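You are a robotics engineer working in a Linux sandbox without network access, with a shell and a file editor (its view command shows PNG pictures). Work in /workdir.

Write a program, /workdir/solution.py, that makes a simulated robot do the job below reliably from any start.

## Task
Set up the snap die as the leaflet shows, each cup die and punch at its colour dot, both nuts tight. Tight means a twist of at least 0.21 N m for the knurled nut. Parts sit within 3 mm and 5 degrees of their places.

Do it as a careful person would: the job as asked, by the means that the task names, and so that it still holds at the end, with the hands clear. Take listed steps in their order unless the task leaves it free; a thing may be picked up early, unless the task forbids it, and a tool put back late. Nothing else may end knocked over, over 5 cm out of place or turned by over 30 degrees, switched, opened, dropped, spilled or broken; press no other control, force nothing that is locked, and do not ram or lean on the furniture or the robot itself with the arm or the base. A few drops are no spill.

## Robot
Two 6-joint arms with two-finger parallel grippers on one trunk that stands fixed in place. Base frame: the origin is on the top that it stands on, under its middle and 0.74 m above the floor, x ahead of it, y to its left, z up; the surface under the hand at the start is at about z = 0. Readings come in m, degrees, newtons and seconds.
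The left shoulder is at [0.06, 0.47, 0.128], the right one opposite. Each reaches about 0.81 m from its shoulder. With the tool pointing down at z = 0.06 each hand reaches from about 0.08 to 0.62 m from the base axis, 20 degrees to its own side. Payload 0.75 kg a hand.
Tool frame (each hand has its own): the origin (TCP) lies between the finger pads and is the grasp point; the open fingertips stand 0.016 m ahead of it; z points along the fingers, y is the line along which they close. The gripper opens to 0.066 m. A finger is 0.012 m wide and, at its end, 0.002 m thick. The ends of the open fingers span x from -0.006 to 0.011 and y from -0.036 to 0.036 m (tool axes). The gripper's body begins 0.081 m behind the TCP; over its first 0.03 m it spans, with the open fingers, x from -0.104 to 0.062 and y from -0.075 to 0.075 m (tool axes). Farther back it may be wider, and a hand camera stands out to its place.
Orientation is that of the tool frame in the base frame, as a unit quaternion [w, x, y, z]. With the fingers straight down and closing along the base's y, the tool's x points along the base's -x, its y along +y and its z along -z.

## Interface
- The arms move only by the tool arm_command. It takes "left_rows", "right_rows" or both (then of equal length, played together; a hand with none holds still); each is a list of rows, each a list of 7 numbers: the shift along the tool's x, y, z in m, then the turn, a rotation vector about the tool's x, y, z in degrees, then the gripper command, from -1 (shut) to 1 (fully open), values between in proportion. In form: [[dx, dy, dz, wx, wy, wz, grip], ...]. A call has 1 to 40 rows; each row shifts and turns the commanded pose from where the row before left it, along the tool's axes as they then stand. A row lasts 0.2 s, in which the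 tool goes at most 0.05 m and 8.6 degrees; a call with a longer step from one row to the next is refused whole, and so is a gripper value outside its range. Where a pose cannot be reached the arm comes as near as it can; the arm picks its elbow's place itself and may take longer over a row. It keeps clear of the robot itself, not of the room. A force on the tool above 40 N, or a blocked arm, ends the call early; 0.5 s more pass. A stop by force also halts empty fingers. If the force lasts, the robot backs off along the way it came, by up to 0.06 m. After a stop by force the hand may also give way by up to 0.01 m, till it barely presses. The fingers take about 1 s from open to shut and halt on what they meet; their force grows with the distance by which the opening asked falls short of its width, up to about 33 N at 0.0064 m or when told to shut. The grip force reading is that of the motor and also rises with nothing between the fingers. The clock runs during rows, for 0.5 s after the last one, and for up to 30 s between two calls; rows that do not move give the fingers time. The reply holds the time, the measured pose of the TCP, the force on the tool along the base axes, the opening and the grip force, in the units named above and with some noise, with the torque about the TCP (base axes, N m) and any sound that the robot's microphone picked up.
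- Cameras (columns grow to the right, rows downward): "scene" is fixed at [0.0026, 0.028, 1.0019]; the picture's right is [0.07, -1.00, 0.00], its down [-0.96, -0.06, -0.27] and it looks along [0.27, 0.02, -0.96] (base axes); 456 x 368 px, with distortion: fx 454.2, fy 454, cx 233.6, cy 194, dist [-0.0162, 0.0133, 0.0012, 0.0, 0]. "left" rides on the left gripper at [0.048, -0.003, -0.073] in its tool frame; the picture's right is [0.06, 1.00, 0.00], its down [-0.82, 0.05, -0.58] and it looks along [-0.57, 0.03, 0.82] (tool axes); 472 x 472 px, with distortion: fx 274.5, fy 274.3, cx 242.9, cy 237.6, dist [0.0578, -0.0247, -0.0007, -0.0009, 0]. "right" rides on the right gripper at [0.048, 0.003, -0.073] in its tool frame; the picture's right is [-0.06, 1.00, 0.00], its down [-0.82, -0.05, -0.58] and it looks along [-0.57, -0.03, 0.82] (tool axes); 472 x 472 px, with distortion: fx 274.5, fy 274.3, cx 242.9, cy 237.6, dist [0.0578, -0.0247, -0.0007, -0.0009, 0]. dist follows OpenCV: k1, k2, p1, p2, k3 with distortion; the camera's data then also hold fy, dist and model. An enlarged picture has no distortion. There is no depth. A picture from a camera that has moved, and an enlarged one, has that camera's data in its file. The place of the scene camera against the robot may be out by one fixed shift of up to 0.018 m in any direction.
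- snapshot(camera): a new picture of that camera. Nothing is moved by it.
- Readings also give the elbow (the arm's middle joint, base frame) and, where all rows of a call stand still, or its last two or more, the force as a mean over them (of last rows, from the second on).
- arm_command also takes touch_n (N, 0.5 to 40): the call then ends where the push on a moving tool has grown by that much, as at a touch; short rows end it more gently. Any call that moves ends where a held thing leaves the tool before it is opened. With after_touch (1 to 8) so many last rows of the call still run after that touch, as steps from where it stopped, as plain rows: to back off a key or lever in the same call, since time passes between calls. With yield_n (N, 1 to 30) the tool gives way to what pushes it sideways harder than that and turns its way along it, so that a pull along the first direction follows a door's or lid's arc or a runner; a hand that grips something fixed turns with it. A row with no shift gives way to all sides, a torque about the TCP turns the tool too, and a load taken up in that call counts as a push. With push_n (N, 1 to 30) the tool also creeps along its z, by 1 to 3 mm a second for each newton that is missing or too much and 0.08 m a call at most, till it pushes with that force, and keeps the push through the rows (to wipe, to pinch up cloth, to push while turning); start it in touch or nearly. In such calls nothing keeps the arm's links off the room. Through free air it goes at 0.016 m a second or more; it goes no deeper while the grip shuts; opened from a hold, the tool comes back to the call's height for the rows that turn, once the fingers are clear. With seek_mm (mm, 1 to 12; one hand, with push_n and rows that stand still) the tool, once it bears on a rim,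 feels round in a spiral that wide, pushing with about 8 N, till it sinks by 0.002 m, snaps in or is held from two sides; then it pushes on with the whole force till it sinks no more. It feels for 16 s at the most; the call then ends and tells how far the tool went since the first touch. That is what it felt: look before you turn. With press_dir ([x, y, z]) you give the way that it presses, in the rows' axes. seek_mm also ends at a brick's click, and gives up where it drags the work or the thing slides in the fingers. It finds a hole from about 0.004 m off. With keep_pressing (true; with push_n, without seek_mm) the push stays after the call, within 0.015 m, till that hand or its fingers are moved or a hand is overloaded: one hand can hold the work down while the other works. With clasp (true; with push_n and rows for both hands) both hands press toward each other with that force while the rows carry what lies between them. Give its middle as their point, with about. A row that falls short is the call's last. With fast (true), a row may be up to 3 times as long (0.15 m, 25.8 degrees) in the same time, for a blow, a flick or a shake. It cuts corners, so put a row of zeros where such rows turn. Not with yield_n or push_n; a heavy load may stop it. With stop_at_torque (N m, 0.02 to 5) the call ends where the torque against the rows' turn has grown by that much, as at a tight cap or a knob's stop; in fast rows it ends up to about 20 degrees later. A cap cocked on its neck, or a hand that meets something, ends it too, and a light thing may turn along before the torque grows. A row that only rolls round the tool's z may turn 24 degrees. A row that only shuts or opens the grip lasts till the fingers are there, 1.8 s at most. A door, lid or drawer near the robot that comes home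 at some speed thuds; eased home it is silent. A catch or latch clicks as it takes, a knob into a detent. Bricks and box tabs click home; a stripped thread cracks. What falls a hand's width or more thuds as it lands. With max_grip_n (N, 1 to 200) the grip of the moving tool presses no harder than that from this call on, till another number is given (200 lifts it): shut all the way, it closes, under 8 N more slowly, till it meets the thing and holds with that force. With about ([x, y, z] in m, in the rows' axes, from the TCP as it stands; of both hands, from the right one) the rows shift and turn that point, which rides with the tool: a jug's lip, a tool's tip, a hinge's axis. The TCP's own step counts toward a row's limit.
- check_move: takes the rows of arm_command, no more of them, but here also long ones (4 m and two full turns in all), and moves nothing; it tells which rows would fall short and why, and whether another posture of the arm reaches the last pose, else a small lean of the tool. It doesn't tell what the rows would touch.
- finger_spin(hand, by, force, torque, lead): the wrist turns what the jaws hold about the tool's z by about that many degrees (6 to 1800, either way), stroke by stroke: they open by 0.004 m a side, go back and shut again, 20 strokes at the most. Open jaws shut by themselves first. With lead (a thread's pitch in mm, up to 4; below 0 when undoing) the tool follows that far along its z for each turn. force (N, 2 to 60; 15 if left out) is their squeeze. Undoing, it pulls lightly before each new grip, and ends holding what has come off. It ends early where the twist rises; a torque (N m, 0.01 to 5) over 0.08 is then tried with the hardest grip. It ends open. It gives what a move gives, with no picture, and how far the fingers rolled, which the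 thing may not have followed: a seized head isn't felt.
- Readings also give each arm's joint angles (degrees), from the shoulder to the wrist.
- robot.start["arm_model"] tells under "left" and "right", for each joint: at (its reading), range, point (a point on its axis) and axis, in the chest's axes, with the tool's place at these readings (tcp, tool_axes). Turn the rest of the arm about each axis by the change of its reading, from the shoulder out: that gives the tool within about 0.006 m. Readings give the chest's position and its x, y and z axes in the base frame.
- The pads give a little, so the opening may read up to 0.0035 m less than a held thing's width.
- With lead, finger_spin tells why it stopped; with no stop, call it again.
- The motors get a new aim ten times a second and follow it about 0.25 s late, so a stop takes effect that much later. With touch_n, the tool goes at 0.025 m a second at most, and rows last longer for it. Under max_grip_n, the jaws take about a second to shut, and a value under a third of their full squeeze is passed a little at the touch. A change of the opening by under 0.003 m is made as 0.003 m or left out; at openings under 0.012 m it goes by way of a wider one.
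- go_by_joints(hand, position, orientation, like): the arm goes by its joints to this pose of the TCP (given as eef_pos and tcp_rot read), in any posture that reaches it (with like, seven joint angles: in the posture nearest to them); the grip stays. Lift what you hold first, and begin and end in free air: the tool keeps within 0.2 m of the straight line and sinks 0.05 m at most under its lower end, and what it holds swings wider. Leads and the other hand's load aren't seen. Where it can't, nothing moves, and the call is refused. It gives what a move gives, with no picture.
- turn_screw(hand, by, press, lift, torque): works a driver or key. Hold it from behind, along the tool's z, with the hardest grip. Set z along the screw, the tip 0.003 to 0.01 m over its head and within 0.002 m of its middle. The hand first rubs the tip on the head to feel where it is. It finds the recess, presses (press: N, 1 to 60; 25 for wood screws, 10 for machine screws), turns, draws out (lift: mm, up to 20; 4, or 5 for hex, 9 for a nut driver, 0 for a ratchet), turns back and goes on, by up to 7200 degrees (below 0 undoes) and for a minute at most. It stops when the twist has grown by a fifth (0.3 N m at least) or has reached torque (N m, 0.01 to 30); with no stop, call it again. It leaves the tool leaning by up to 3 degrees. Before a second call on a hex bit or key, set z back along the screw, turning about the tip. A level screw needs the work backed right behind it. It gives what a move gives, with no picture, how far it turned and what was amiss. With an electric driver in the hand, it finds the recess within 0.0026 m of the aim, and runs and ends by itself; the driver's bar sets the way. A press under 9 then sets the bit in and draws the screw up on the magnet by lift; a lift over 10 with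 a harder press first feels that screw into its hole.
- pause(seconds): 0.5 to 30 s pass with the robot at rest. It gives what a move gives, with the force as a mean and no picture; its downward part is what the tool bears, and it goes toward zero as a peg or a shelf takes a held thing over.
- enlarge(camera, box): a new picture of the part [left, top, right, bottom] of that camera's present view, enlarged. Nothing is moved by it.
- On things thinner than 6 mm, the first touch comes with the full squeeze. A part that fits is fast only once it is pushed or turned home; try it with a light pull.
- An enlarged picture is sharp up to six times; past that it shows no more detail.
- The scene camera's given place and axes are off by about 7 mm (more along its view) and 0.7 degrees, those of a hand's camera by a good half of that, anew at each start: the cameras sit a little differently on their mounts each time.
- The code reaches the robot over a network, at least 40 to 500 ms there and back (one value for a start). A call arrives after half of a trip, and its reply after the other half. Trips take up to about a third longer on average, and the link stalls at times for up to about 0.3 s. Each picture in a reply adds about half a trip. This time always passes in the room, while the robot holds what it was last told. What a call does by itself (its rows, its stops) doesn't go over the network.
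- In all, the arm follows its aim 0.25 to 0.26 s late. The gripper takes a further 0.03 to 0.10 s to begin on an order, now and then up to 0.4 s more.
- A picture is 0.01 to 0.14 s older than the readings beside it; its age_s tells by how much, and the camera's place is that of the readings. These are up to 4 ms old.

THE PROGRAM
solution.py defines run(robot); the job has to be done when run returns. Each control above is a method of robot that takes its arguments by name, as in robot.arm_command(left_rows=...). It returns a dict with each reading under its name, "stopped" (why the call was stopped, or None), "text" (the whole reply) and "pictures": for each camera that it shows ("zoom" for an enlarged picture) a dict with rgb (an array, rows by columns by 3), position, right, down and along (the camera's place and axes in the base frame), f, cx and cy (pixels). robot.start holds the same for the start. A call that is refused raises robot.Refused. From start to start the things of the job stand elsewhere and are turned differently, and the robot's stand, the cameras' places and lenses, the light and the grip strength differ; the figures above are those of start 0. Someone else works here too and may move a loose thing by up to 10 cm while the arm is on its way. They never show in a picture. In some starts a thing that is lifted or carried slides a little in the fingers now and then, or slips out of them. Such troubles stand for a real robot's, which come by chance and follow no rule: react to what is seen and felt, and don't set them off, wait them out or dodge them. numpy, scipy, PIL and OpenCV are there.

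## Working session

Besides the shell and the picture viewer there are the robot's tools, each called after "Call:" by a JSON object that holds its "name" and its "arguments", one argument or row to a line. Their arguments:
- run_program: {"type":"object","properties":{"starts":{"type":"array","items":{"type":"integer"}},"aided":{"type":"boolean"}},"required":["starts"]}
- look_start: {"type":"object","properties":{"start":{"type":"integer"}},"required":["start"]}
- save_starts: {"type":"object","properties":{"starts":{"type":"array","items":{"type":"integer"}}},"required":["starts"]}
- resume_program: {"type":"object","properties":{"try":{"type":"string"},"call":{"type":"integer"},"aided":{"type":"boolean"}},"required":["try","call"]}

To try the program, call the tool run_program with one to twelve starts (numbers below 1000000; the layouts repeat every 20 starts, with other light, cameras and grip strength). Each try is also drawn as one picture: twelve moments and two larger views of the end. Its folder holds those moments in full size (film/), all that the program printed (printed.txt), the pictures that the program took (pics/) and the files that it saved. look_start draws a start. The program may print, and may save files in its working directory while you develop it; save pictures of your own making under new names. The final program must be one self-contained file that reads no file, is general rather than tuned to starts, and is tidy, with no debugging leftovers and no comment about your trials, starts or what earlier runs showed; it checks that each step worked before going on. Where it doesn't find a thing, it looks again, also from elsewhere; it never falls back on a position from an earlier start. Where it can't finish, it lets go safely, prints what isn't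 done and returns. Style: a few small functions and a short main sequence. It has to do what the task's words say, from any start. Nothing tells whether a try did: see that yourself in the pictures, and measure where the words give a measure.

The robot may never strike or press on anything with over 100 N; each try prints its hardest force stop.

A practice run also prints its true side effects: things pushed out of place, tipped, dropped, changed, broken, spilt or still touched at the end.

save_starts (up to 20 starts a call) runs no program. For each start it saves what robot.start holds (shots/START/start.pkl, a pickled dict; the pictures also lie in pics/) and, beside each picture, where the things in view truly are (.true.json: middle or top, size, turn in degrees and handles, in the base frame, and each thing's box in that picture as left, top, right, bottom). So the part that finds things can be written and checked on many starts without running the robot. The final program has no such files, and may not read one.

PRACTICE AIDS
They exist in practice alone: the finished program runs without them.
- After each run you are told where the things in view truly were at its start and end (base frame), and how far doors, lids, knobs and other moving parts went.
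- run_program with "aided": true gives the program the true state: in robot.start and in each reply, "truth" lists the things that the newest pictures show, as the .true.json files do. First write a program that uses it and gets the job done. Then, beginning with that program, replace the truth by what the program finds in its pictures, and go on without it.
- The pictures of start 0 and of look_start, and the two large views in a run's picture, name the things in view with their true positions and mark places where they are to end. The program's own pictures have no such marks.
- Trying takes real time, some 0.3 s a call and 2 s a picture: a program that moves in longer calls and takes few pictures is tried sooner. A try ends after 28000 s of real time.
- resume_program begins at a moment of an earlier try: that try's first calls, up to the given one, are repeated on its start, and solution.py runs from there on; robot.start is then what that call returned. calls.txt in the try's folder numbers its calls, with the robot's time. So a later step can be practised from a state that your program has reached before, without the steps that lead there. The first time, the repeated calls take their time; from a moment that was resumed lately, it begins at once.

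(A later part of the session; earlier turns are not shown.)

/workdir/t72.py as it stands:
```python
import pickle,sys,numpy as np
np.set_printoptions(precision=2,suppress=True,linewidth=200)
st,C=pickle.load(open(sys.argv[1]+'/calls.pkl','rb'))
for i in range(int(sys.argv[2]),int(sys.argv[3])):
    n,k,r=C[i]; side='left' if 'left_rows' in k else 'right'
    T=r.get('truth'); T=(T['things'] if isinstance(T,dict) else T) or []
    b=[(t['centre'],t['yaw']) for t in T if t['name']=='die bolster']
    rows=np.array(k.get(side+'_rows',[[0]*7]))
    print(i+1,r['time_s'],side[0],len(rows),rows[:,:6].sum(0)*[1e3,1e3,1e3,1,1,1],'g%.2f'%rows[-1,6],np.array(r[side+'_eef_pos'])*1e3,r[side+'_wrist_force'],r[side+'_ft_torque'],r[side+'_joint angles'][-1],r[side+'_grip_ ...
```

Call:
{"name": "run_program", "arguments": {
  "starts": [3011,3012,3013,3014,3015,3016,3017,3018,3019,3026],
  "aided": true
}}

```text
start 3011: the program ran to its end; ended at 1376 s after 515 calls; force stops 0; side effects: none; picture: runs/045_start3011/film.png
truly, at the start (base frame, m): cup die middle [0.168, 0.185, 0.013], turned 131.0 degrees; snap punch middle [0.383, -0.402, 0.034], turned 23.0 degrees; cup die middle [0.278, 0.098, 0.022], turned -33.0 degrees; snap punch middle [0.328, -0.179, 0.034], turned -25.0 degrees; cup die middle [0.219, 0.254, 0.022], turned 65.0 degrees; snap punch middle [0.364, -0.32, 0.036], turned 139.0 degrees; die spring middle [0.339, 0.305, 0.032], turned 41.0 degrees; die spring middle [0.406, 0.203, 0.032], turned 16.0 degrees; edge guide middle [0.23, -0.243, 0.016], turned -99.0 degrees; punch plate middle [0.456, -0.18, 0.022], turned -84.0 degrees; knurled nut middle [0.175, -0.241, 0.011], turned -47.0 degrees; knurled nut middle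 [0.293, -0.337, 0.016], turned 59.0 degrees; die bolster middle [0.315, -0.045, 0.057], turned -90.0 degrees; snap die kit board middle [0.345, -0.045, 0.025], turned -90.0 degrees; snap die leaflet middle [0.612, -0.045, 0.133], turned -90.0 degrees
truly, at the end (base frame, m): cup die middle [0.307, -0.011, 0.033], turned 59.0 degrees; snap punch middle [0.306, -0.012, 0.079], turned -7.0 degrees; cup die middle [0.307, -0.045, 0.033], turned -1.0 degrees; snap punch middle [0.306, -0.046, 0.079], turned -24.0 degrees; cup die middle [0.306, -0.079, 0.033], turned 156.0 degrees; snap punch middle [0.306, -0.079, 0.079], turned 150.0 degrees; die spring middle [0.307, 0.041, 0.053], turned 31.0 degrees; edge guide middle [0.343, -0.045, 0.038], turned -90.0 degrees; punch plate middle [0.306, -0.045, 0.084], turned -90.0 degrees; knurled nut middle [0.307, 0.04, 0.099], turned -176.0 degrees; knurled nut middle [0.306, -0.13, 0.099], turned -2.0 degrees; orange t-shirt middle [0.351, -0.568, 0.038], its own corners (two of the hem, then the upper outer ends) [[0.359, -0.648, 0.006], [0.347, -0.577, 0.005], [0.449, -0.519, 0.005], [0.275, -0.623, 0.005]], the middle of its top edge [0.375, -0.481, 0.012], 20% lying open; pressing basket middle [0.36, -0.572, 0.05], turned 0.0 degrees; die bolster middle [0.315, -0.045, 0.057], turned -90.0 degrees; snap die kit board middle [0.345, -0.045, 0.025], turned -90.0 degrees
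spring: it slipped out of the fingers
spring: it slipped out of the fingers
The snap die is set up.

start 3012: the program ran to its end; ended at 1116 s after 472 calls; force stops 0; side effects: none; picture: runs/045_start3012/film.png
truly, at the start (base frame, m): cup die middle [0.197, 0.17, 0.022], turned 20.0 degrees; cup die middle [0.254, 0.122, 0.022], turned 170.0 degrees; snap punch middle [0.43, -0.198, 0.034], turned 64.0 degrees; cup die middle [0.274, 0.28, 0.022], turned 119.0 degrees; snap punch middle [0.312, -0.28, 0.034], turned 18.0 degrees; die spring middle [0.325, 0.336, 0.032], turned 36.0 degrees; die spring middle [0.401, 0.154, 0.032], turned -123.0 degrees; edge guide middle [0.176, -0.185, 0.015], turned -40.0 degrees; punch plate middle [0.435, 0.009, 0.025], turned 85.0 degrees; knurled nut middle [0.285, -0.225, 0.016], turned -90.0 degrees; knurled nut middle [0.256, -0.33, 0.016], turned 173.0 degrees; die bolster middle [0.315, -0.045, 0.057], turned -90.0 degrees; snap die kit board middle [0.345, -0.045, 0.025], turned -90.0 degrees; snap die leaflet middle [0.612, -0.045, 0.133], turned -90.0 degrees
truly, at the end (base frame, m): cup die middle [0.307, -0.011, 0.033], turned 26.0 degrees; snap punch middle [0.307, -0.012, 0.079], turned -77.0 degrees; cup die middle [0.306, -0.045, 0.033], turned 108.0 degrees; snap punch middle [0.306, -0.046, 0.079], turned 93.0 degrees; cup die middle [0.306, -0.079, 0.033], turned -145.0 degrees; snap punch middle [0.307, -0.08, 0.079], turned 17.0 degrees; die spring middle [0.306, 0.04, 0.053], turned 40.0 degrees; die spring middle [0.306, -0.13, 0.053], turned -140.0 degrees; edge guide middle [0.343, -0.046, 0.038], turned 90.0 degrees; punch plate middle [0.306, -0.046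, 0.084], turned 90.0 degrees; knurled nut middle [0.307, 0.04, 0.099], turned -113.0 degrees; knurled nut middle [0.306, -0.13, 0.099], turned 164.0 degrees; orange t-shirt middle [0.351, -0.568, 0.038], its own corners (two of the hem, then the upper outer ends) [[0.359, -0.648, 0.006], [0.347, -0.577, 0.005], [0.449, -0.519, 0.005], [0.275, -0.623, 0.005]], the middle of its top edge [0.375, -0.481, 0.012], 20% lying open; pressing basket middle [0.36, -0.572, 0.05], turned 0.0 degrees; die bolster middle [0.315, -0.045, 0.057], turned -90.0 degrees; snap die kit board middle [0.345, -0.045, 0.025], turned -90.0 degrees
The snap die is set up.

start 3013: the program ran to its end; ended at 1221 s after 492 calls; force stops 0; side effects: none; picture: runs/045_start3013/film.png
truly, at the start (base frame, m): cup die middle [0.178, 0.185, 0.013], turned -116.0 degrees; snap punch middle [0.339, -0.421, 0.034], turned -64.0 degrees; cup die middle [0.247, 0.12, 0.022], turned 101.0 degrees; snap punch middle [0.334, -0.25, 0.034], turned 95.0 degrees; cup die middle [0.206, 0.233, 0.022], turned -69.0 degrees; snap punch middle [0.357, -0.325, 0.034], turned 140.0 degrees; die spring middle [0.475, 0.178, 0.032], turned 176.0 degrees; die spring middle [0.333, 0.24, 0.032], turned -81.0 degrees; edge guide middle [0.191, -0.077, 0.016], turned -69.0 degrees; punch plate middle [0.447, 0.029, 0.024], turned -110.0 degrees; knurled nut middle [0.206, -0.236, 0.016], turned 141.0 degrees; knurled nut middle [0.247, -0.305, 0.016], turned -173.0 degrees; die bolster middle [0.315, -0.045, 0.057], turned -90.0 degrees; snap die kit board middle [0.345, -0.045, 0.025], turned -90.0 degrees; snap die leaflet middle [0.618, -0.029, 0.133], turned -88.0 degrees
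truly, at the end (base frame, m): cup die middle [0.307, -0.012, 0.033], turned 175.0 degrees; snap punch middle [0.307, -0.011, 0.079], turned 95.0 degrees; cup die middle [0.307, -0.046, 0.033], turned 41.0 degrees; snap punch middle [0.307, -0.046, 0.079], turned 84.0 degrees; cup die middle [0.307, -0.08, 0.033], turned -163.0 degrees; snap punch middle [0.307, -0.079, 0.079], turned 100.0 degrees; die spring middle [0.307, -0.131, 0.053], turned 168.0 degrees; die spring middle [0.307, 0.039, 0.053], turned -86.0 degrees; edge guide middle [0.344, -0.046, 0.038], turned -90.0 degrees; punch plate middle [0.307, -0.046, 0.084], turned -90.0 degrees; knurled nut middle [0.307, 0.039, 0.099], turned 41.0 degrees; knurled nut middle [0.307, -0.131, 0.099], turned -154.0 degrees; orange t-shirt middle [0.351, -0.568, 0.038], its own corners (two of the hem, then the upper outer ends) [[0.359, -0.648, 0.006], [0.347, -0.577, 0.005], [0.449, -0.519, 0.005], [0.275, -0.623, 0.005]], the middle of its top edge [0.375, -0.481, 0.012], 20% lying open; pressing basket middle [0.36, -0.572, 0.05], turned 0.0 degrees; die bolster middle [0.315, -0.046, 0.057], turned -90.0 degrees; snap die kit board middle [0.345, -0.046, 0.025], turned -90.0 degrees
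The snap die is set up.

start 3014: the program ran to its end; ended at 1160 s after 462 calls; force stops 0; side effects: none; picture: runs/045_start3014/film.png
truly, at the start (base frame, m): cup die middle [0.239, 0.22, 0.022], turned -115.0 degrees; snap punch middle [0.343, -0.335, 0.034], turned 20.0 degrees; cup die middle [0.141, 0.104, 0.013], turned 44.0 degrees; snap punch middle [0.436, -0.183, 0.034], turned -71.0 degrees; cup die middle [0.249, 0.301, 0.022], turned 28.0 degrees; snap punch middle [0.44, -0.267, 0.034], turned -150.0 degrees; die spring middle [0.477, 0.25, 0.032], turned -153.0 degrees; die spring middle [0.329, 0.175, 0.032], turned -76.0 degrees; edge guide middle [0.111, -0.095, 0.007], turned -114.0 degrees; punch plate middle [0.435, -0.045, 0.025], turned -90.0 degrees; knurled nut middle [0.284, -0.244, 0.016], turned 139.0 degrees; die bolster middle [0.315, -0.045, 0.057], turned -90.0 degrees; snap die kit board middle [0.345, -0.045, 0.025], turned -90.0 degrees; snap die leaflet middle [0.612, -0.045, 0.133], turned -90.0 degrees
truly, at the end (base frame, m): cup die middle [0.306, -0.01, 0.033], turned 153.0 degrees; snap punch middle [0.307, -0.01, 0.079], turned -51.0 degrees; cup die middle [0.307, -0.044, 0.033], turned 73.0 degrees; snap punch middle [0.307, -0.044, 0.079], turned -50.0 degrees; cup die middle [0.306, -0.078, 0.033], turned -103.0 degrees; snap punch middle [0.307, -0.079, 0.079], turned -150.0 degrees; die spring middle [0.307, 0.041, 0.053], turned -160.0 degrees; die spring middle [0.306, -0.13, 0.053], turned -73.0 degrees; edge guide middle [0.343, -0.045, 0.038], turned -90.0 degrees; punch plate middle [0.307, -0.044, 0.084], turned -90.0 degrees; knurled nut middle [0.307, 0.04,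 0.099], turned -113.0 degrees; knurled nut middle [0.307, -0.13, 0.099], turned -156.0 degrees; orange t-shirt middle [0.351, -0.568, 0.038], its own corners (two of the hem, then the upper outer ends) [[0.359, -0.648, 0.006], [0.347, -0.577, 0.005], [0.449, -0.519, 0.005], [0.275, -0.623, 0.005]], the middle of its top edge [0.375, -0.481, 0.012], 20% lying open; pressing basket middle [0.36, -0.572, 0.05], turned 0.0 degrees; die bolster middle [0.315, -0.045, 0.057], turned -90.0 degrees; snap die kit board middle [0.345, -0.045, 0.025], turned -90.0 degrees
The snap die is set up.

start 3015: the program ran to its end; ended at 2171 s after 823 calls; force stops 0; side effects: none; picture: runs/045_start3015/film.png
truly, at the start (base frame, m): cup die middle [0.285, 0.18, 0.024], turned -90.0 degrees; snap punch middle [0.352, -0.334, 0.034], turned -19.0 degrees; cup die middle [0.218, 0.151, 0.022], turned 169.0 degrees; snap punch middle [0.41, -0.137, 0.034], turned -86.0 degrees; cup die middle [0.253, 0.323, 0.022], turned -62.0 degrees; snap punch middle [0.439, -0.285, 0.034], turned -72.0 degrees; die spring middle [0.436, 0.268, 0.032], turned -109.0 degrees; die spring middle [0.349, 0.145, 0.032], turned 65.0 degrees; edge guide middle [0.204, -0.113, 0.016], turned 144.0 degrees; punch plate middle [0.474, 0.042, 0.021], turned -88.0 degrees; knurled nut middle [0.263, -0.19, 0.016], turned -25.0 degrees; knurled nut middle [0.236, -0.24, 0.016], turned -167.0 degrees; die bolster middle [0.315, -0.045, 0.057], turned -90.0 degrees; snap die kit board middle [0.345, -0.045, 0.025], turned -90.0 degrees; snap die leaflet middle [0.612, -0.045, 0.133], turned -90.0 degrees
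truly, at the end (base frame, m): cup die middle [0.205, 0.038, 0.019], turned 124.0 degrees; snap punch middle [0.253, -0.29, 0.034], turned 73.0 degrees; cup die middle [0.307, -0.045, 0.033], turned 137.0 degrees; snap punch middle [0.215, -0.273, 0.034], turned -21.0 degrees; cup die middle [0.306, -0.079, 0.033], turned -15.0 degrees; snap punch middle [0.254, -0.2, 0.034], turned -165.0 degrees; die spring middle [0.307, 0.04, 0.054], turned -105.0 degrees; die spring middle [0.306, -0.13, 0.054], turned 79.0 degrees; edge guide middle [0.343, -0.045, 0.038], turned 90.0 degrees; punch plate middle [0.216, -0.06, 0.027], turned -90.0 degrees; knurled nut middle [0.217, 0.155, 0.016], turned 134.0 degrees; orange t-shirt middle [0.351, -0.568, 0.038], its own corners (two of the hem, then the upper outer ends) [[0.359, -0.648, 0.006], [0.347, -0.577, 0.005], [0.449, -0.519, 0.005], [0.275, -0.623, 0.005]], the middle of its top edge [0.375, -0.481, 0.012], 20% lying open; pressing basket middle [0.36, -0.572, 0.05], turned 0.0 degrees; die bolster middle [0.314, -0.045, 0.057], turned -90.0 degrees; snap die kit board middle [0.345, -0.045, 0.025], turned -90.0 degrees
truly, parts that move: tagging gun trigger slides from 0 (shut) to 14 (open) mm: -0 at the start, -0 to -0 on the way, -0 at the end
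punch plate: the fingers could not get at it
red cup die: it is not where it was
Stopped: the red cup die was not found.
Not in place: red cup die, nut, nut, red punch, green punch, yellow punch, punch plate.

start 3016: the program ran to its end; ended at 1187 s after 484 calls; force stops 0; side effects: none; picture: runs/045_start3016/film.png
truly, at the start (base frame, m): cup die middle [0.255, 0.135, 0.022], turned -99.0 degrees; snap punch middle [0.332, -0.419, 0.034], turned 94.0 degrees; cup die middle [0.189, 0.107, 0.022], turned -71.0 degrees; snap punch middle [0.42, -0.229, 0.034], turned -33.0 degrees; cup die middle [0.228, 0.265, 0.022], turned -84.0 degrees; snap punch middle [0.359, -0.327, 0.034], turned 147.0 degrees; die spring middle [0.348, 0.282, 0.032], turned -139.0 degrees; die spring middle [0.325, 0.131, 0.032], turned 169.0 degrees; edge guide middle [0.179, 0.013, 0.014], turned -74.0 degrees; punch plate middle [0.439, 0.003, 0.024], turned -100.0 degrees; knurled nut middle [0.214, -0.216, 0.016], turned 139.0 degrees; knurled nut middle [0.218, -0.271, 0.016], turned 27.0 degrees; die bolster middle [0.315, -0.045, 0.057], turned -90.0 degrees; snap die kit board middle [0.345, -0.045, 0.025], turned -90.0 degrees; snap die leaflet middle [0.62, -0.03, 0.133], turned -89.0 degrees
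truly, at the end (base frame, m): cup die middle [0.307, -0.011, 0.033], turned -154.0 degrees; snap punch middle [0.306, -0.012, 0.079], turned 71.0 degrees; cup die middle [0.307, -0.045, 0.033], turned -153.0 degrees; snap punch middle [0.307, -0.046, 0.079], turned -30.0 degrees; cup die middle [0.307, -0.079, 0.033], turned 5.0 degrees; snap punch middle [0.307, -0.08, 0.079], turned -171.0 degrees; die spring middle [0.307, 0.039, 0.053], turned -136.0 degrees; edge guide middle [0.344, -0.045, 0.038], turned -90.0 degrees; punch plate middle [0.307, -0.045, 0.084], turned -90.0 degrees; knurled nut middle [0.307, 0.04, 0.099], turned 45.0 degrees; knurled nut middle [0.307, -0.13, 0.099], turned -45.0 degrees; orange t-shirt middle [0.351, -0.568, 0.038], its own corners (two of the hem, then the upper outer ends) [[0.359, -0.648, 0.006], [0.347, -0.577, 0.005], [0.449, -0.519, 0.005], [0.275, -0.623, 0.005]], the middle of its top edge [0.375, -0.481, 0.012], 20% lying open; pressing basket middle [0.36, -0.572, 0.05], turned 0.0 degrees; die bolster middle [0.315, -0.045, 0.057], turned -90.0 degrees; snap die kit board middle [0.345, -0.045, 0.025], turned -90.0 degrees
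The snap die is set up.

start 3017: the program ran to its end; ended at 2748 s after 1073 calls; force stops 0; side effects: none; picture: runs/045_start3017/film.png
truly, at the start (base frame, m): cup die middle [0.158, 0.116, 0.013], turned 93.0 degrees; snap punch middle [0.307, -0.39, 0.034], turned 85.0 degrees; cup die middle [0.208, 0.092, 0.022], turned 95.0 degrees; snap punch middle [0.309, -0.209, 0.034], turned -84.0 degrees; cup die middle [0.197, 0.233, 0.022], turned 28.0 degrees; snap punch middle [0.355, -0.339, 0.034], turned 116.0 degrees; die spring middle [0.459, 0.271, 0.032], turned -43.0 degrees; die spring middle [0.366, 0.133, 0.032], turned 115.0 degrees; edge guide middle [0.145, -0.007, 0.007], turned 106.0 degrees; punch plate middle [0.427, -0.063, 0.025], turned 103.0 degrees; knurled nut middle [0.221, -0.174, 0.016], turned -47.0 degrees; knurled nut middle [0.187, -0.316, 0.016], turned -49.0 degrees; die bolster middle [0.315, -0.045, 0.057], turned -90.0 degrees; snap die kit board middle [0.345, -0.045, 0.025], turned -90.0 degrees; snap die leaflet middle [0.621, -0.123, 0.133], turned -89.0 degrees
truly, at the end (base frame, m): cup die middle [0.306, -0.01, 0.033], turned -166.0 degrees; snap punch middle [0.306, -0.009, 0.079], turned 78.0 degrees; cup die middle [0.306, -0.043, 0.033], turned -106.0 degrees; snap punch middle [0.306, -0.043, 0.079], turned 177.0 degrees; cup die middle [0.306, -0.078, 0.033], turned -146.0 degrees; snap punch middle [0.306, -0.077, 0.079], turned 138.0 degrees; die spring middle [0.306, 0.042, 0.053], turned -24.0 degrees; die spring middle [0.306, -0.129, 0.053], turned 85.0 degrees; edge guide middle [0.343, -0.044, 0.038], turned 90.0 degrees; punch plate middle [0.306, -0.043,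 0.084], turned 90.0 degrees; knurled nut middle [0.307, 0.042, 0.099], turned -19.0 degrees; knurled nut middle [0.305, -0.128, 0.099], turned -66.0 degrees; orange t-shirt middle [0.351, -0.568, 0.038], its own corners (two of the hem, then the upper outer ends) [[0.359, -0.648, 0.006], [0.347, -0.577, 0.005], [0.449, -0.519, 0.005], [0.275, -0.623, 0.005]], the middle of its top edge [0.375, -0.481, 0.012], 20% lying open; pressing basket middle [0.36, -0.572, 0.05], turned 0.0 degrees; die bolster middle [0.314, -0.043, 0.057], turned -90.0 degrees; snap die kit board middle [0.345, -0.044, 0.025], turned -90.0 degrees
yellow punch: the grip missed
yellow cup die: it slipped out of the fingers
The snap die is set up.

start 3018: the program ran to its end; ended at 1095 s after 444 calls; force stops 0; side effects: none; picture: runs/045_start3018/film.png
truly, at the start (base frame, m): cup die middle [0.175, 0.18, 0.013], turned 43.0 degrees; snap punch middle [0.313, -0.362, 0.034], turned -99.0 degrees; cup die middle [0.197, 0.11, 0.022], turned 66.0 degrees; snap punch middle [0.333, -0.244, 0.034], turned 68.0 degrees; cup die middle [0.296, 0.303, 0.022], turned -138.0 degrees; snap punch middle [0.339, -0.305, 0.034], turned 176.0 degrees; die spring middle [0.487, 0.227, 0.032], turned -167.0 degrees; die spring middle [0.394, 0.118, 0.032], turned 149.0 degrees; edge guide middle [0.183, -0.044, 0.016], turned 151.0 degrees; punch plate middle [0.442, -0.131, 0.024], turned 100.0 degrees; knurled nut middle [0.158, -0.241, 0.007], turned 147.0 degrees; knurled nut middle [0.242, -0.321, 0.016], turned 3.0 degrees; die bolster middle [0.315, -0.045, 0.057], turned -90.0 degrees; snap die kit board middle [0.345, -0.045, 0.025], turned -90.0 degrees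; snap die leaflet middle [0.621, -0.072, 0.133], turned -90.0 degrees
truly, at the end (base frame, m): cup die middle [0.307, -0.011, 0.033], turned 20.0 degrees; snap punch middle [0.306, -0.011, 0.079], turned -117.0 degrees; cup die middle [0.307, -0.045, 0.033], turned 99.0 degrees; snap punch middle [0.307, -0.045, 0.079], turned 85.0 degrees; cup die middle [0.307, -0.079, 0.033], turned -98.0 degrees; snap punch middle [0.307, -0.079, 0.079], turned 176.0 degrees; die spring middle [0.307, 0.039, 0.053], turned -164.0 degrees; die spring middle [0.306, -0.13, 0.053], turned 97.0 degrees; edge guide middle [0.343, -0.045, 0.038], turned -90.0 degrees; punch plate middle [0.307, -0.045, 0.084], turned 90.0 degrees; knurled nut middle [0.307, 0.04, 0.099], turned -173.0 degrees; knurled nut middle [0.307, -0.13, 0.099], turned -72.0 degrees; orange t-shirt middle [0.351, -0.568, 0.038], its own corners (two of the hem, then the upper outer ends) [[0.359, -0.648, 0.006], [0.347, -0.577, 0.005], [0.449, -0.519, 0.005], [0.275, -0.623, 0.005]], the middle of its top edge [0.375, -0.481, 0.012], 20% lying open; pressing basket middle [0.36, -0.572, 0.05], turned 0.0 degrees; die bolster middle [0.315, -0.045, 0.057], turned -90.0 degrees; snap die kit board middle [0.345, -0.045, 0.025], turned -90.0 degrees
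The snap die is set up.

start 3019: the program ran to its end; ended at 1266 s after 496 calls; force stops 0; side effects: none; picture: runs/045_start3019/film.png
truly, at the start (base frame, m): cup die middle [0.228, 0.136, 0.022], turned 123.0 degrees; snap punch middle [0.347, -0.373, 0.034], turned 134.0 degrees; cup die middle [0.175, 0.097, 0.013], turned -34.0 degrees; snap punch middle [0.333, -0.18, 0.034], turned 69.0 degrees; cup die middle [0.204, 0.196, 0.022], turned -34.0 degrees; snap punch middle [0.331, -0.279, 0.034], turned 116.0 degrees; die spring middle [0.314, 0.324, 0.032], turned -85.0 degrees; die spring middle [0.354, 0.112, 0.032], turned -4.0 degrees; edge guide middle [0.186, -0.134, 0.016], turned 177.0 degrees; punch plate middle [0.414, 0.006, 0.025], turned -79.0 degrees; knurled nut middle [0.279, -0.206, 0.016], turned -94.0 degrees; knurled nut middle [0.198, -0.268, 0.016], turned -115.0 degrees; die bolster middle [0.315, -0.045, 0.057], turned -90.0 degrees; snap die kit board middle [0.345, -0.045, 0.025], turned -90.0 degrees; snap die leaflet middle [0.616, -0.044, 0.133], turned -89.0 degrees
truly, at the end (base frame, m): cup die middle [0.306, -0.01, 0.033], turned 104.0 degrees; snap punch middle [0.306, -0.011, 0.079], turned 63.0 degrees; cup die middle [0.307, -0.045, 0.033], turned 20.0 degrees; snap punch middle [0.307, -0.045, 0.079], turned 67.0 degrees; cup die middle [0.307, -0.079, 0.033], turned 9.0 degrees; snap punch middle [0.307, -0.079, 0.079], turned 118.0 degrees; die spring middle [0.307, 0.04, 0.053], turned -75.0 degrees; die spring middle [0.307, -0.13, 0.053], turned 130.0 degrees; edge guide middle [0.344, -0.045, 0.038], turned -90.0 degrees; punch plate middle [0.307, -0.045, 0.084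], turned -90.0 degrees; knurled nut middle [0.307, 0.04, 0.099], turned 132.0 degrees; knurled nut middle [0.307, -0.13, 0.099], turned 176.0 degrees; orange t-shirt middle [0.351, -0.568, 0.038], its own corners (two of the hem, then the upper outer ends) [[0.359, -0.648, 0.006], [0.347, -0.577, 0.005], [0.449, -0.519, 0.005], [0.275, -0.623, 0.005]], the middle of its top edge [0.375, -0.481, 0.012], 20% lying open; pressing basket middle [0.36, -0.572, 0.05], turned 0.0 degrees; die bolster middle [0.315, -0.045, 0.057], turned -90.0 degrees; snap die kit board middle [0.345, -0.045, 0.025], turned -90.0 degrees
yellow cup die: it slipped out of the fingers
spring: it slipped out of the fingers
The snap die is set up.

start 3026: the program ran to its end; ended at 1089 s after 436 calls; force stops 0; side effects: none; picture: runs/045_start3026/film.png
truly, at the start (base frame, m): cup die middle [0.285, 0.18, 0.024], turned -90.0 degrees; snap punch middle [0.312, -0.338, 0.034], turned 119.0 degrees; cup die middle [0.175, 0.165, 0.013], turned -43.0 degrees; snap punch middle [0.323, -0.221, 0.034], turned -179.0 degrees; cup die middle [0.255, 0.224, 0.022], turned 83.0 degrees; die spring middle [0.473, 0.278, 0.032], turned 90.0 degrees; die spring middle [0.379, 0.051, 0.032], turned -95.0 degrees; edge guide middle [0.172, 0.009, 0.013], turned -119.0 degrees; punch plate middle [0.435, -0.045, 0.025], turned -90.0 degrees; knurled nut middle [0.255, -0.246, 0.016], turned 31.0 degrees; knurled nut middle [0.285, -0.295, 0.016], turned -90.0 degrees; die bolster middle [0.315, -0.045, 0.057], turned -90.0 degrees; snap die kit board middle [0.345, -0.045, 0.025], turned -90.0 degrees; snap die leaflet middle [0.62, -0.066, 0.133], turned -89.0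 degrees
truly, at the end (base frame, m): cup die middle [0.306, -0.011, 0.033], turned -59.0 degrees; snap punch middle [0.307, -0.01, 0.079], turned 145.0 degrees; cup die middle [0.306, -0.045, 0.033], turned -80.0 degrees; snap punch middle [0.307, -0.044, 0.079], turned -159.0 degrees; cup die middle [0.306, -0.08, 0.033], turned 17.0 degrees; snap punch middle [0.306, -0.078, 0.079], turned -71.0 degrees; die spring middle [0.307, 0.041, 0.053], turned 70.0 degrees; die spring middle [0.307, -0.13, 0.053], turned -46.0 degrees; edge guide middle [0.343, -0.045, 0.038], turned -90.0 degrees; punch plate middle [0.306, -0.045, 0.084], turned -90.0 degrees; knurled nut middle [0.307, 0.04, 0.099], turned 147.0 degrees; knurled nut middle [0.306, -0.13, 0.099], turned -98.0 degrees; orange t-shirt middle [0.351, -0.568, 0.038], its own corners (two of the hem, then the upper outer ends) [[0.359, -0.648, 0.006], [0.347, -0.577, 0.005], [0.449, -0.519, 0.005], [0.275, -0.623, 0.005]], the middle of its top edge [0.375, -0.481, 0.012], 20% lying open; pressing basket middle [0.36, -0.572, 0.05], turned 0.0 degrees; die bolster middle [0.315, -0.045, 0.057], turned -90.0 degrees; snap die kit board middle [0.345, -0.045, 0.025], turned -90.0 degrees
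edge guide: it is not where it was
The snap die is set up.
```

```bash
cd /workdir; for r in 3015 3017; do echo "#### $r"; grep -E '==|TROUBLE|!! |check.*cup|>>|twist|push|find' runs/045_start$r/log.txt | awk -F/ '$1>200' | awk '!/!! cup/ || c++<6' | cut -c1-150 | head -60; done
```

```text
#### 3015
210/568 == put_on yellow punch [95.1 -92.1 54.3]
248/661 == put_on green punch [124.2 -239.7 53.5]
265/703 == put_on red punch [37.8 -289.4 56.2]
285/751 == put_on nut [-51.3 -143.5 18.7]
368/966 twist [0.0 11.0 31.0 39.0] [-2.2 0.2 -0.2] nut y31 z99
369/967 twist eased 0.07 nut y31 z99
373/973 == put_on nut [-79.0 -195.3 18.9]
409/1073 !! cup [-112.0 85.0 19.0 90.0]
455/1173 twist [0.0 8.0 7.0 1.0 3.0 16.0 34.0 34.0 31.0 28.0 26.0] [-3.5 -0.1 -1.0] nut y165 z99
456/1174 twist eased -0.09 nut y165 z99
471/1191 twist [0.0 20.0 17.0 13.0 8.0 7.0 5.0 -5.0 13.0 32.0 38.0] [0.1 -0.7 -0.5] nut y164 z99
472/1192 twist eased 0.10 nut y164 z99
481/1216 check green cup die [84.0 99.9] [84.2 100.0] E(0.7 -0.0 -0.2) t0:0
481/1216 check red cup die [0.0 100.0] [0.0 100.0] E(0.6 34.0 -0.2) t0:0
481/1216 check yellow cup die [79.2 100.0] [76.8 100.0] E(0.6 -0.0 -0.2) t0:0
481/1216 == unscrew nut [-8.2 -85.0 101.8]
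556/1431 == take_off nut [-9.1 -84.7 108.5]
571/1462 == unscrew nut [-9.1 85.4 101.4]
653/1694 == take_off nut [-8.0 85.4 109.2]
668/1726 == take_off red punch [-7.9 34.4 99.3]
686/1782 == take_off green punch [-8.2 -34.4 98.6]
702/1823 == take_off yellow punch [-8.4 -0.2 98.3]
718/1866 == take_off punch plate [-8.5 -0.0 84.2]
737/1905 == put_on red cup die [-8.4 34.0 37.4]
743/1924 TROUBLE it is not where it was
788/2054 find red punch 0.84 E(-0.9 0.1 -0.7) t5:0
822/2156 find red punch 0.84 E(-0.9 0.1 -0.7) t5:0
822/2156 find red punch 0.84 E(-0.9 0.1 -0.7) t5:0
#### 3017
213/546 == put_on yellow punch [-4.7 -164.4 54.3]
233/591 == put_on green punch [40.9 -294.1 55.8]
253/640 == put_on red punch [-7.5 -344.5 54.0]
266/679 !! cup [-9.0 34.0 35.0 8.0]
266/679 !! cup [-9.0 9.0 41.0 79.0]
266/679 !! cup [-33.0 -24.0 41.0 92.0]
267/680 !! cup [-8.0 39.0 39.0 32.0]
267/680 !! cup [-1.0 8.0 41.0 90.0]
267/680 !! cup [-32.0 -22.0 41.0 92.0]
270/683 == put_on nut [-92.3 -126.7 19.5]
351/883 twist [0.0 22.0 28.0 34.0 35.0 46.0] [0.2 1.3 -1.0] nut y-94 z99
352/884 twist eased 0.03 nut y-94 z99
356/890 == put_on nut [-127.5 -272.4 16.7]
435/1088 twist [0.0 15.0 33.0 37.0] [-0.7 -0.0 0.2] nut y-116 z99
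436/1089 twist eased 0.04 nut y-116 z99
445/1112 check green cup die [1.6 100.0] [46.8 100.0] E(23.0 -11.5 -8.4) t0:92
445/1112 check red cup die [34.7 100.0] [56.7 100.0] E(-0.7 -3.5 -6.4) t0:24
445/1112 check yellow cup die [18.7 100.0] [34.9 100.0] E(-7.8 -8.5 -8.4) t0:90
445/1112 == unscrew nut [-9.1 -84.5 101.6]
523/1330 == take_off nut [-9.0 -85.2 108.4]
538/1360 == unscrew nut [-7.1 84.9 101.9]
613/1562 == take_off nut [-8.5 85.3 108.9]
628/1592 == take_off red punch [-8.6 34.2 98.4]
646/1642 == take_off green punch [-8.9 -33.8 98.6]
664/1687 == take_off yellow punch [-8.7 1.0 98.2]
676/1724 TROUBLE the grip missed
676/1724 == take_off yellow punch [-9.9 1.1 97.9]
692/1773 == take_off punch plate [-8.6 1.1 84.5]
708/1804 == put_on green cup die [-9.0 -33.5 37.2]
724/1853 == put_on green cup die [74.1 -135.9 28.1]
743/1892 == put_on yellow cup die [-8.8 0.5 37.2]
759/1947 == put_on yellow cup die [74.4 150.6 19.6]
767/1984   >> stopped in row 4 (left hand): the held thing left the tool; the commanded pose is now the measured one stopped in row 4 (left hand): the
767/1984 TROUBLE it slipped out of the fingers
774/2002 find yellow cup die 0.81 E(-1.4 0.3 3.7) t92:90
774/2002 == put_on yellow cup die [64.6 150.8 22.5]
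797/2085 check red cup die [87.8 100.0] [88.1 100.0] E(0.1 -0.1 -0.3) t0:0
797/2085 check green cup die [83.1 100.0] [78.0 100.0] E(0.2 -0.1 -0.3) t0:0
797/2085 check yellow cup die [80.4 100.0] [77.4 100.0] E(0.6 -1.1 -0.3) t0:0
797/2085 == put_on punch plate [-99.8 -15.5 16.9]
818/2130 == put_on yellow punch [-100.6 -155.7 52.1]
865/2239 == put_on green punch [-59.0 -154.9 52.8]
882/2276 == put_on red punch [-100.3 -245.0 52.7]
904/2326 == put_on nut [-99.5 200.8 18.1]
981/2517 twist [0.0 21.0 30.0 29.0 36.0] [0.3 1.1 -0.0] nut y-19 z99
982/2518 twist eased -0.04 nut y-19 z99
986/2523 == put_on nut [-80.1 -198.9 18.0]
1031/2646 !! bolster [-1.0 2.0 0.0]
1062/2719 twist [0.0 34.0 37.0] [-1.6 -1.0 -0.8] nut y-66 z99
1063/2720 twist eased 0.05 nut y-66 z99
1072/2741 check red cup die [83.6 100.0] [82.7 100.0] E(-0.0 1.0 -0.7) t0:0
1072/2741 check green cup die [80.2 100.0] [81.7 100.0] E(-0.3 1.0 -0.7) t0:0
1072/2741 check yellow cup die [78.9 100.0] [79.8 100.0] E(-0.1 0.0 -0.7) t0:0
```

```bash
cd /workdir; python t72.py runs/045_start3015 402 412 | cut -c1-230; awk -F/ '$1>=395 && $1<=416' runs/045_start3015/log.txt | grep -vE ' reach | ways ' | cut -c1-140; echo; python t72.py runs/045_start3017 262 269 | cut -c1-250;  awk -F/ '$1>=253 && $1<=270' runs/045_start3017/log.txt | grep -vE ' reach | ways |!! cup' | cut -c1-140
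```

```text
403 1046.9 r 1 [0. 0. 0. 0. 0. 0.] g-1.00 [ 310.1 -133.7  114. ] [0.7, 0.6, 0.2] [0.09, -0.09, 0.02] -149.3 0.0278 [([0.315, -0.045, 0.057], -90.0)] [0, 0, 0] 
404 1055.3 r 38 [  0.   0.   0.   0.   0. 300.] g-1.00 [ 309.4 -133.   113.4] [1.6, 1.6, 0.9] [0.09, 0.06, 0.01] 150.2 0.0268 [([0.315, -0.045, 0.057], -90.0)] [0, 0, 0] 
405 1056.4 r 1 [0. 0. 0. 0. 0. 0.] g0.29 [ 309.1 -133.1  113.7] [-0.3, -0.3, -1.7] [0.05, -0.06, 0.05] 150.6 0.0428 [([0.315, -0.045, 0.057], -90.0)] [0, 0, 0] 
406 1059.8 r 13 [   0.      0.      0.      0.      0.   -300.69] g0.29 [ 309.4 -132.8  114.3] [1.0, 1.4, 0.2] [-0.11, 0.02, 0.02] -149.4 0.0428 [([0.315, -0.045, 0.057], -90.0)] [0, 0, 0] 
407 1062.3 r 9 [-2.27  1.24 11.24 -0.85 -1.05  1.02] g0.29 [ 309.4 -133.1  113.6] [0.6, 0.5, 2.7] [-0.09, 0.12, -0.01] -149.2 0.0428 [([0.315, -0.045, 0.057], -90.0)] [0, 0, 0] 
408 1063.2 r 1 [  1.48  -0.54 -10.91   0.81   1.11  -0.09] g0.29 [ 309.1 -133.   113.3] [0.4, 0.2, -1.0] [0.06, -0.09, 0.02] -149.2 0.0428 [([0.315, -0.045, 0.057], -90.0)] [0, 0, 0] 
409 1064.5 r 1 [0. 0. 0. 0. 0. 0.] g-1.00 [ 309.6 -133.9  113.4] [0.3, -0.6, 0.2] [0.02, -0.12, 0.01] -149.3 0.0278 [([0.315, -0.045, 0.057], -90.0)] [0, 0, 0] 
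410 1072.8 r 38 [  0.   0.   0.   0.   0. 300.] g-1.00 [ 309.  -132.6  113.1] [2.2, 3.1, -0.7] [-0.05, 0.1, 0.04] 150.4 0.0268 [([0.314, -0.045, 0.057], -90.0)] [90, 0, 0] 
411 1074.1 r 1 [0. 0. 0. 0. 0. 0.] g0.29 [ 309.  -132.6  113.2] [-0.1, 0.7, -0.8] [0.03, -0.08, 0.03] 150.6 0.0428 [([0.314, -0.045, 0.057], -90.0)] [90, 0, 0] 
412 1077.4 r 13 [   0.      0.      0.      0.      0.   -300.62] g0.29 [ 309.2 -133.5  114.4] [-0.9, -1.6, -1.1] [-0.06, 0.09, 0.01] -148.9 0.0428 [([0.314, -0.045, 0.057], -90.0)] [90, 0, 0] 
398/1032   grip [-0.7 0.1 -0.1] 26.80 23.00 -0.04 nut y-155 z107
399/1040 stroke 301.03 True [0.4 -0.7 0.2] 26.80 0.06 nut y-94 z106
403/1047   grip [-0.2 -0.4 -0.8] 27.80 22.90 0.02 nut y-94 z106
404/1055 stroke 300.29 True [0.4 -1.1 -0.2] 26.80 0.01 nut y-22 z105
409/1064   grip [0.2 -0.1 -0.2] 27.80 23.30 0.01 nut y-21 z105
409/1073 !! cup [-112.0 85.0 19.0 90.0]
410/1073 stroke 300.46 True [0.7 -1.4 0.1] 26.80 0.04 nut y52 z104
414/1080   grip [-0.1 0.0 -1.3] 27.50 23.10 -0.03 nut y53 z104
415/1088 stroke 300.26 True [1.0 -0.7 -1.0] 26.80 0.09 nut y122 z103

253/640 die 0.68 109.79 [-0.1 0.1 -0.6 0.0 -0.0 -0.1] 27
253/640 seated 0.63 0.68 [-0.0 0.0 0.6 0.2 -0.2 -0.0] E(-0.1 0.1 -1.6) t0:0
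253/640 == put_on red punch [-7.5 -344.5 54.0]
255/650 inspect 0.93 0.87 E(1.9 -0.1 -0.0) t0:0
255/650 rolled E(1.9 -0.1 -0.0) t0:0
255/650 move right True 0.52 [-5.9 -343.7 63.9] [-0.1 -0.0 -1.0] [-7.3 35.3 112.3] [-0.1 0.0 -1.0]
257/657 track 0.87 E(0.8 -0.5 0.0) t0:0
259/661 grasp [-0.6 0.5 -0.9 0.2 0.0 0.1]
261/664 lifted 20.50 [8.3 0.0 55.2]
263/670 inhand 0.63 23.13 [-0.0 0.0 -0.0 -0.5 -0.5 0.0]
263/670 die 0.66 106.52 [-0.3 -0.1 0.0 0.0 -0.0 0.1] 27
263/670 lineup [-1.6 1.1 -8.6 0.2 0.4 0.4] E(0.0 0.8 -1.4) t0:1
265/674 inhand 0.62 22.52 [0.1 0.0 -0.2 -0.4 -0.1 0.0]
265/674 die 0.66 101.80 [-0.3 -0.3 0.5 0.0 -0.0 -0.1] 27
265/674 lineup [-0.0 0.5 1.1 0.5 0.1 -0.1] E(-0.3 0.4 -1.6) t0:1
266/678 lower False [-8.5 33.8 59.4] [0.1 1.2 1.5]
270/683 die 0.66 124.74 [-0.4 -0.0 0.2 0.0 0.0 -0.1] 27
270/683 seated 0.63 0.78 [-0.1 0.0 -0.4 0.1 -0.1 0.0] E(0.6 0.0 -0.8) t0:2
270/683 == put_on nut [-92.3 -126.7 19.5]Traceback (most recent call last):
  File "/workdir/t72.py", line 9, in <module>
    print(i+1,r['time_s'],side[0],len(rows),rows[:,:6].sum(0)*[1e3,1e3,1e3,1,1,1],'g%.2f'%rows[-1,6],np.array(r[side+'_eef_pos'])*1e3,r[side+'_wrist_force'],r[side+'_ft_torque'],r[side+'_joint angles'][-1],r[side+'_grip_width'],b,[t['tilt'] for t in T if t['name']=='cup die'],r['text'][:80])
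              ~^^^^^^^^^^
KeyError: 'time_s'
```

```bash
cd /workdir; cat src/d_find.py; awk -F/ '$1>=730' runs/045_start3015/log.txt | grep -vE ' reach | ways ' | cut -c1-140 | head -30
```

```text
# ---------------------------------------------------------------- finding parts

WORK_AREA = np.array([(-290, -425), (205, 470)])
Match = namedtuple("Match", "overlap shown pose")
Sighting = namedtuple("Sighting", "score share pose")


def glare(view, pixels):
    """How much each pixel of a window outshines the window's rim, as polished brass may."""
    green = sample(view.rgb, pixels)[..., 1]
    rim = np.percentile(np.r_[green[0], green[-1], green[:, 0], green[:, -1]], 90)
    return ramp(green - max(float(rim), 185), 6, 18)


def match_paint(view, part, pose, slack):
    """Slides the part, level and by up to slack, to where its colours best cover the picture's.
    A lid counts only where it faces up: on its side it mirrors the table."""
    middle = part.middle(pose)
    depth = view.depths(middle)
    if not 30 < depth < 520 or abs(view.pixels(middle) - view.size / 2).max() > view.size[0] * .7:
        return Match(0, 0, pose)
    scale = view.focus[0] / depth
    corners = np.clip(view.pixels(apply(pose, part.body.corners())), -150, view.size + 150)
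    low, high = corners.min(0) - 4 * scale, corners.max(0) + 4 * scale
    step = max(1, np.sqrt(np.prod(high - low)) / (36 if part.body.round else 70))
    depths, spare = view.cast(part.solids, pose, pixel_grid(low, high, step)), int(slack * scale / step + .5)
    front = depths <= depths.min(0, initial=1e6)
    painted, lid = (np.float32(front[[solid.paint == paint for solid in part.solids]].any(0)) * weight
                    for paint, weight in ((part.colour, 1), ("lid", .6 * (slant(pose) < 60))))
    around = cv2.dilate(painted, np.ones((3, 3)), iterations=int(2.5 * scale / step + 1))
    pixels = low + step * pixel_grid((-spare, -spare), np.add(painted.shape[::-1], spare), 1)
    level = (middle[2] + part.body.half[2] - view.camera[2, 3]) / np.minimum(view.rays(pixels)[..., 2], -1e-3)
    valid = np.float32(sample(view.free_depth, pixels, cv2.INTER_NEAREST) > np.minimum(level, depth + 100) - 3)
    seen, steel = (view.paint_at(paint, pixels) * valid for paint in (part.colour, "lid"))
    if part.kind in ("nut", "edge guide"):
        seen = np.maximum(seen, .85 * glare(view, pixels) * valid)
    size = [next_fast_len(length, True) for length in valid.shape]
    pictures, shapes = rfft2(np.float32([seen, steel, valid]), size), rfft2([painted, lid, around], size).conj()
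    sums = irfft2(pictures[[0, 1, 2, 2, 0]] * shapes[[0, 1, 0, 1, 2]], size)
    both, lids, shown, lids_shown, near = np.maximum(sums[:, :2 * spare + 1, :2 * spare + 1], 0)
    area = painted.sum() + lid.sum() + 1
    overlap = (both + np.minimum(lids, 4 * both)) / (.8 * (shown + lids_shown) + .2 * area + near - both)
    best = np.unravel_index(overlap.argmax(), overlap.shape)
    place = view.point_at(view.pixels(middle) + step * (np.array(best[::-1]) - spare), middle[2])
    return Match(float(overlap[best]), float(shown[best] / max(painted.sum(), 150 * (scale / step) ** 2)),
                 shift(*place - middle) @ pose)


def patches(view, colour, around, radius):
    """The middle pixel of each patch of that colour within radius that could belong to a part."""
    _, _, boxes, pixels = cv2.connectedComponentsWithStats(np.uint8((view.paint(colour) > 127) & (view.free_depth > 0)))
    for box, pixel in zip(boxes[1:], pixels[1:]):
        place, nearer = view.point_at(pixel, 25), view.point_at(pixel, min(100, view.camera[2, 3] - 25))
        area = box[cv2.CC_STAT_AREA] * (view.depths(place) / view.focus[0]) ** 2
        if (30 < area < (220 if colour == "dark" else 4000) and norm(place - view.camera[:3, 3]) < 420
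                and norm(view.point_at(pixel, BOLSTER_TOP) - DOTS, axis=1).min() > 6
                and norm(place[:2] - around[:2]) < radius and view.shows(nearer[None])[0]
                and (abs(place[:2] - WORK_AREA.mean(0)) < np.ptp(WORK_AREA, axis=0) / 2 + 30).all()):
            yield pixel


def resting_poses(view, part, attitude, pixel):
    """Where the part, turned like this and with its middle on the pixel's ray, could rest."""
    middle = part.middle(attitude)
    height = middle[2] - part.bottom(attitude)
    places, overhang = [view.point_at(pixel, height)], 2 if part.body.round else np.array([30, 60])
    if (abs(places[0] - BOARD.middle)[:2] < BOARD.half[:2] - 10).all():
        places = []
    for solid in SUPPORTS:
        place = view.point_at(pixel, height + solid.middle[2] + solid.half[2])
        if (abs(place - solid.middle)[:2] < solid.half[:2] + overhang).all():
            places.append(place)
    return [shift(*place - middle) @ attitude for place in places or [view.point_at(pixel, height)]]


def rough_poses(view, part, pixels):
    """The poses of the part that best explain these patches of colour."""
    if part.kind == "punch plate":
        for a, b in combinations([view.point_at(pixel, 30) for pixel in pixels], 2):
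            if abs(norm(a - b) - 34) < 5:
                lying = turn(z=np.degrees(np.arctan2(*(a - b)[1::-1])) - 90) @ shift(z=-16)
                yield from (match_paint(view, part, shift(*hole) @ lying, 3) for hole in (a, b))
        return
    for pixel in pixels:
        matches = sorted((match_paint(view, part, pose, 8 if part.body.round else 32) for attitude in part.attitudes()
                          for pose in resting_poses(view, part, attitude, pixel)), key=lambda match: -match.overlap)
        upright = [match for match in matches if slant(match.pose) < 1]
        for match in upright[:2] + [match for match in matches if slant(match.pose) > 1][:2]:
            yield match_paint(view, part, match.pose, 5)


def best_tilt(view, part, pose):
    """Fits the part; it may lie the other way round, and a bar may be propped up or on its side."""
    frame = pose @ shift(*part.body.middle)
    if part.body.round:
        return max((fit_edges([view], part.solids, start, (4, 4, 2.5, 6, 6, 6), frame=frame)
                    for start in part.lookalikes(pose)), key=lambda fit: fit.merit)
    tilts = [(0, 0), (0, 20), (0, -20)] + [(9, 0), (-9, 0), (0, 90)] * (part.kind == "edge guide")
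    starts = [part.tilted(pose, *tilt) for tilt in tilts]
    starts += [pose @ shift(y=y, z=z) for y in (-3, 3) for z in (-4, 4)]
    return max((fit_edges([view], part.solids, start, np.full(6, 5), (8, 6, 4, 3, 2, 2), frame)
                for start in starts), key=lambda fit: fit.merit)


def overlap_in(views, part, pose):
    """How well the views that show this place bear out that the part is there, from 0 to 1."""
    matches = [match_paint(view, part, pose, 3) for view in views]
    weights = [match.shown * ramp(norm(part.middle(pose) - view.camera[:3, 3]), 520, 150) ** 2
               for match, view in zip(matches, views)]
    return np.dot(weights, [match.overlap for match in matches]) / (sum(weights) + .1)


def rate(views, part, fit):
    return Sighting(overlap_in(views, part, fit.pose) * (.5 + .8 * fit.share), fit.share, fit.pose)


def sightings(views, part, around=np.zeros(2), radius=600):
    """All the places within radius where the views show something like the part, the best first."""
    found = []
    for view in views:
        known = [view.pixels(part.middle(pose)) for score, _, pose in found if score > .7]
        fresh = [pixel for pixel in patches(view, part.colour, around, radius)
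                 if all(norm(pixel - other) > 10 for other in known)]
        for match in rough_poses(view, part, fresh):
            place = part.middle(match.pose)
            if (match.overlap > .3 and (np.clip(place[:2], *WORK_AREA) == place[:2]).all()
                    and BOLSTER[0].distance(apply(match.pose, part.points)).min() > -6):
                found.append(rate(views, part, best_tilt(view, part, match.pose)))
    return sorted(found, key=lambda sighting: -sighting.score)


def track(view, part, poses, slack):
    """The part, refitted near the best of these poses. Here its edges alone will do, for glare can bleach its colour."""
    starts = [start for pose in poses for start in (match_paint(view, part, pose, slack).pose, pose)]
    fits = [fit_edges([view], part.solids, start, (3, 3, 1.5, 2, 2, 2), frame=shift(*part.middle(start))) for start in starts]
    note("ways", *[np.array([fit.merit, 100 * fit.share, 100 * rate([view], part, fit).score]) for fit in fits], quiet=True)  #D
    fit = max(fits, key=lambda fit: fit.merit)
    return Sighting(max(rate([view], part, fit).score, (fit.share - .1) * (fit.merit > 15)), fit.share, fit.pose)


def hole_evidence(view, part, pose):
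    """Above 0 where a bar's holes that should show are darker than the metal beside them, below 0 where they aren't."""
    eye, evidence = apply(inv(pose), view.camera[:3, 3]), 0
    patch = np.array(list(product((-2, 0, 2), (-2, 0, 2), [0])))
    for hole in part.solids[1:]:
        sight = eye - hole.middle
        spots = apply(pose, hole.middle + patch + np.outer((0, 8, -8), (0, 1, 0))[:, None])
        if sight[2] * np.sign(hole.middle[2] - part.body.middle[2]) > .25 * norm(sight) and view.shows(spots[0]).all():
            inside, *beside = view.tones(view.pixels(spots)).mean(2)
            evidence += np.clip(np.median(beside, 1).min() - np.percentile(inside, 25), 0, .5) - .15
    return evidence


def rolled_right(view, part, pose):
    """The edge guide's section is square, so only its holes tell how it is rolled."""
    if part.kind != "edge guide":
        return pose
    return max(part.lookalikes(pose),
               key=lambda way: max(hole_evidence(view, part, way @ shift(y=y)) for y in range(-6, 7, 3)))


def cocked(view, part, mouth):
    """The part as it would best fit the view if it were stuck at a slant in the mouth of its hole."""
    starts = [mouth @ turn(z=yaw) @ turn(y=tilt) @ shift(z=-5) for tilt, yaw in product((15, 30), range(0, 360, 45))]
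    fits = [fit_edges([view], part.solids, start, np.repeat((2, 6), 3), frame=shift(*part.middle(start))) for start in starts]
    return rate([view], part, max(fits, key=lambda fit: fit.merit))


def squared(pose):
    """The nearest attitude that has one of the pose's axes upright, and the angle to it."""
    up = pose[:3, abs(pose[2, :3]).argmax()] * np.sign(pose[2, abs(pose[2, :3]).argmax()])
    lean = Rotation.align_vectors((0, 0, 1), up)[0]
    return pose_of(lean.as_matrix() @ pose[:3, :3], 0), np.degrees(lean.magnitude())


def laid_down(part, attitude, place):
    """How a bar in this square attitude comes to lie at the place: level, or tipped over an edge."""
    points = apply(attitude, part.body.half * np.mgrid[-1:1:5j, -1:1:41j, -1:1:5j].reshape(3, -1).T)
    face = points[points[:, 2] < points[:, 2].min() + .1]
    floor = floor_under(place + face, [BOARD, BOLSTER[0], *HOLDERS])
    height, *slopes = linprog((1, 0, 0), -np.c_[np.ones(len(face)), face[:, :2]], -floor, bounds=(None, None)).x
    tipped = turn(*np.degrees(np.arctan(slopes))[::-1] * (1, -1))
    return shift(*place[:2], height) @ tipped @ shift(z=-face[0, 2]) @ attitude @ shift(*-part.body.middle)


def settled(view, part, pose):
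    """One view tells little of depth and tilt, so a part that could well rest on something is taken to do so."""
    middle, (attitude, lean) = part.middle(pose), squared(pose)
    if part.body.round:
        upright = lean < 10 and abs(attitude[2, 2]) > .5
        rests = resting_poses(view, part, attitude if upright else pose_of(pose[:3, :3], 0), view.pixels(middle))
        rests = [rest for rest in rests if part.bottom(rest) > floor_under(part.middle(rest)) - 1] or rests
        tilt, leeway = (.2, 1) if upright else (2, .15)
    else:
        rests = [laid_down(part, attitude, middle + step) for step in ((0, 0, 0), (4, 0, 0), (-4, 0, 0), (0, 4, 0), (0, -4, 0))]
        tilt, leeway = .4, .2 if lean < 2 or part.kind == "edge guide" and middle[2] < BOLSTER_TOP else .03
    ways = [norm(part.middle(rest) - middle) for rest in rests]
    if min(ways) < (7 if part.body.round else 15):
        fit = max((fit_edges([view], part.solids, rest, (3, 3, .4, tilt, tilt, 3), (6, 4, 3, 2, 2), shift(*part.middle(rest)))
                   for way, rest in zip(ways, rests) if way < 15), key=lambda fit: fit.merit)
        if fit.share > fit_edges([view], part.solids, pose, np.full(6, .1), [2]).share - leeway:
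            return fit.pose
    points = apply(pose, part.points)
    return shift(z=np.clip((floor_under(points) - points[:, 2]).max(), 0, 4)) @ pose


730/1890 inhand 0.81 87.79 [0.2 -0.2 -0.7 -0.2 0.7 -0.0]
735/1903 lower True [-100.2 -15.3 19.3] [-0.3 -3.3 -1.1]
737/1905 == put_on red cup die [-8.4 34.0 37.4]
739/1913 inspect 0.30 0.24 E(-9.8 34.9 -0.3) t0:0
741/1918 inspect 0.30 0.24 E(-15.3 36.1 -0.6) t1:0
743/1924 inspect 0.06 0.00 E(2.0 36.4 0.5) t0:0
743/1924 TROUBLE it is not where it was
788/2054 find red punch 0.84 E(-0.9 0.1 -0.7) t5:0
822/2156 find red punch 0.84 E(-0.9 0.1 -0.7) t5:0
822/2156 find red punch 0.84 E(-0.9 0.1 -0.7) t5:0
```

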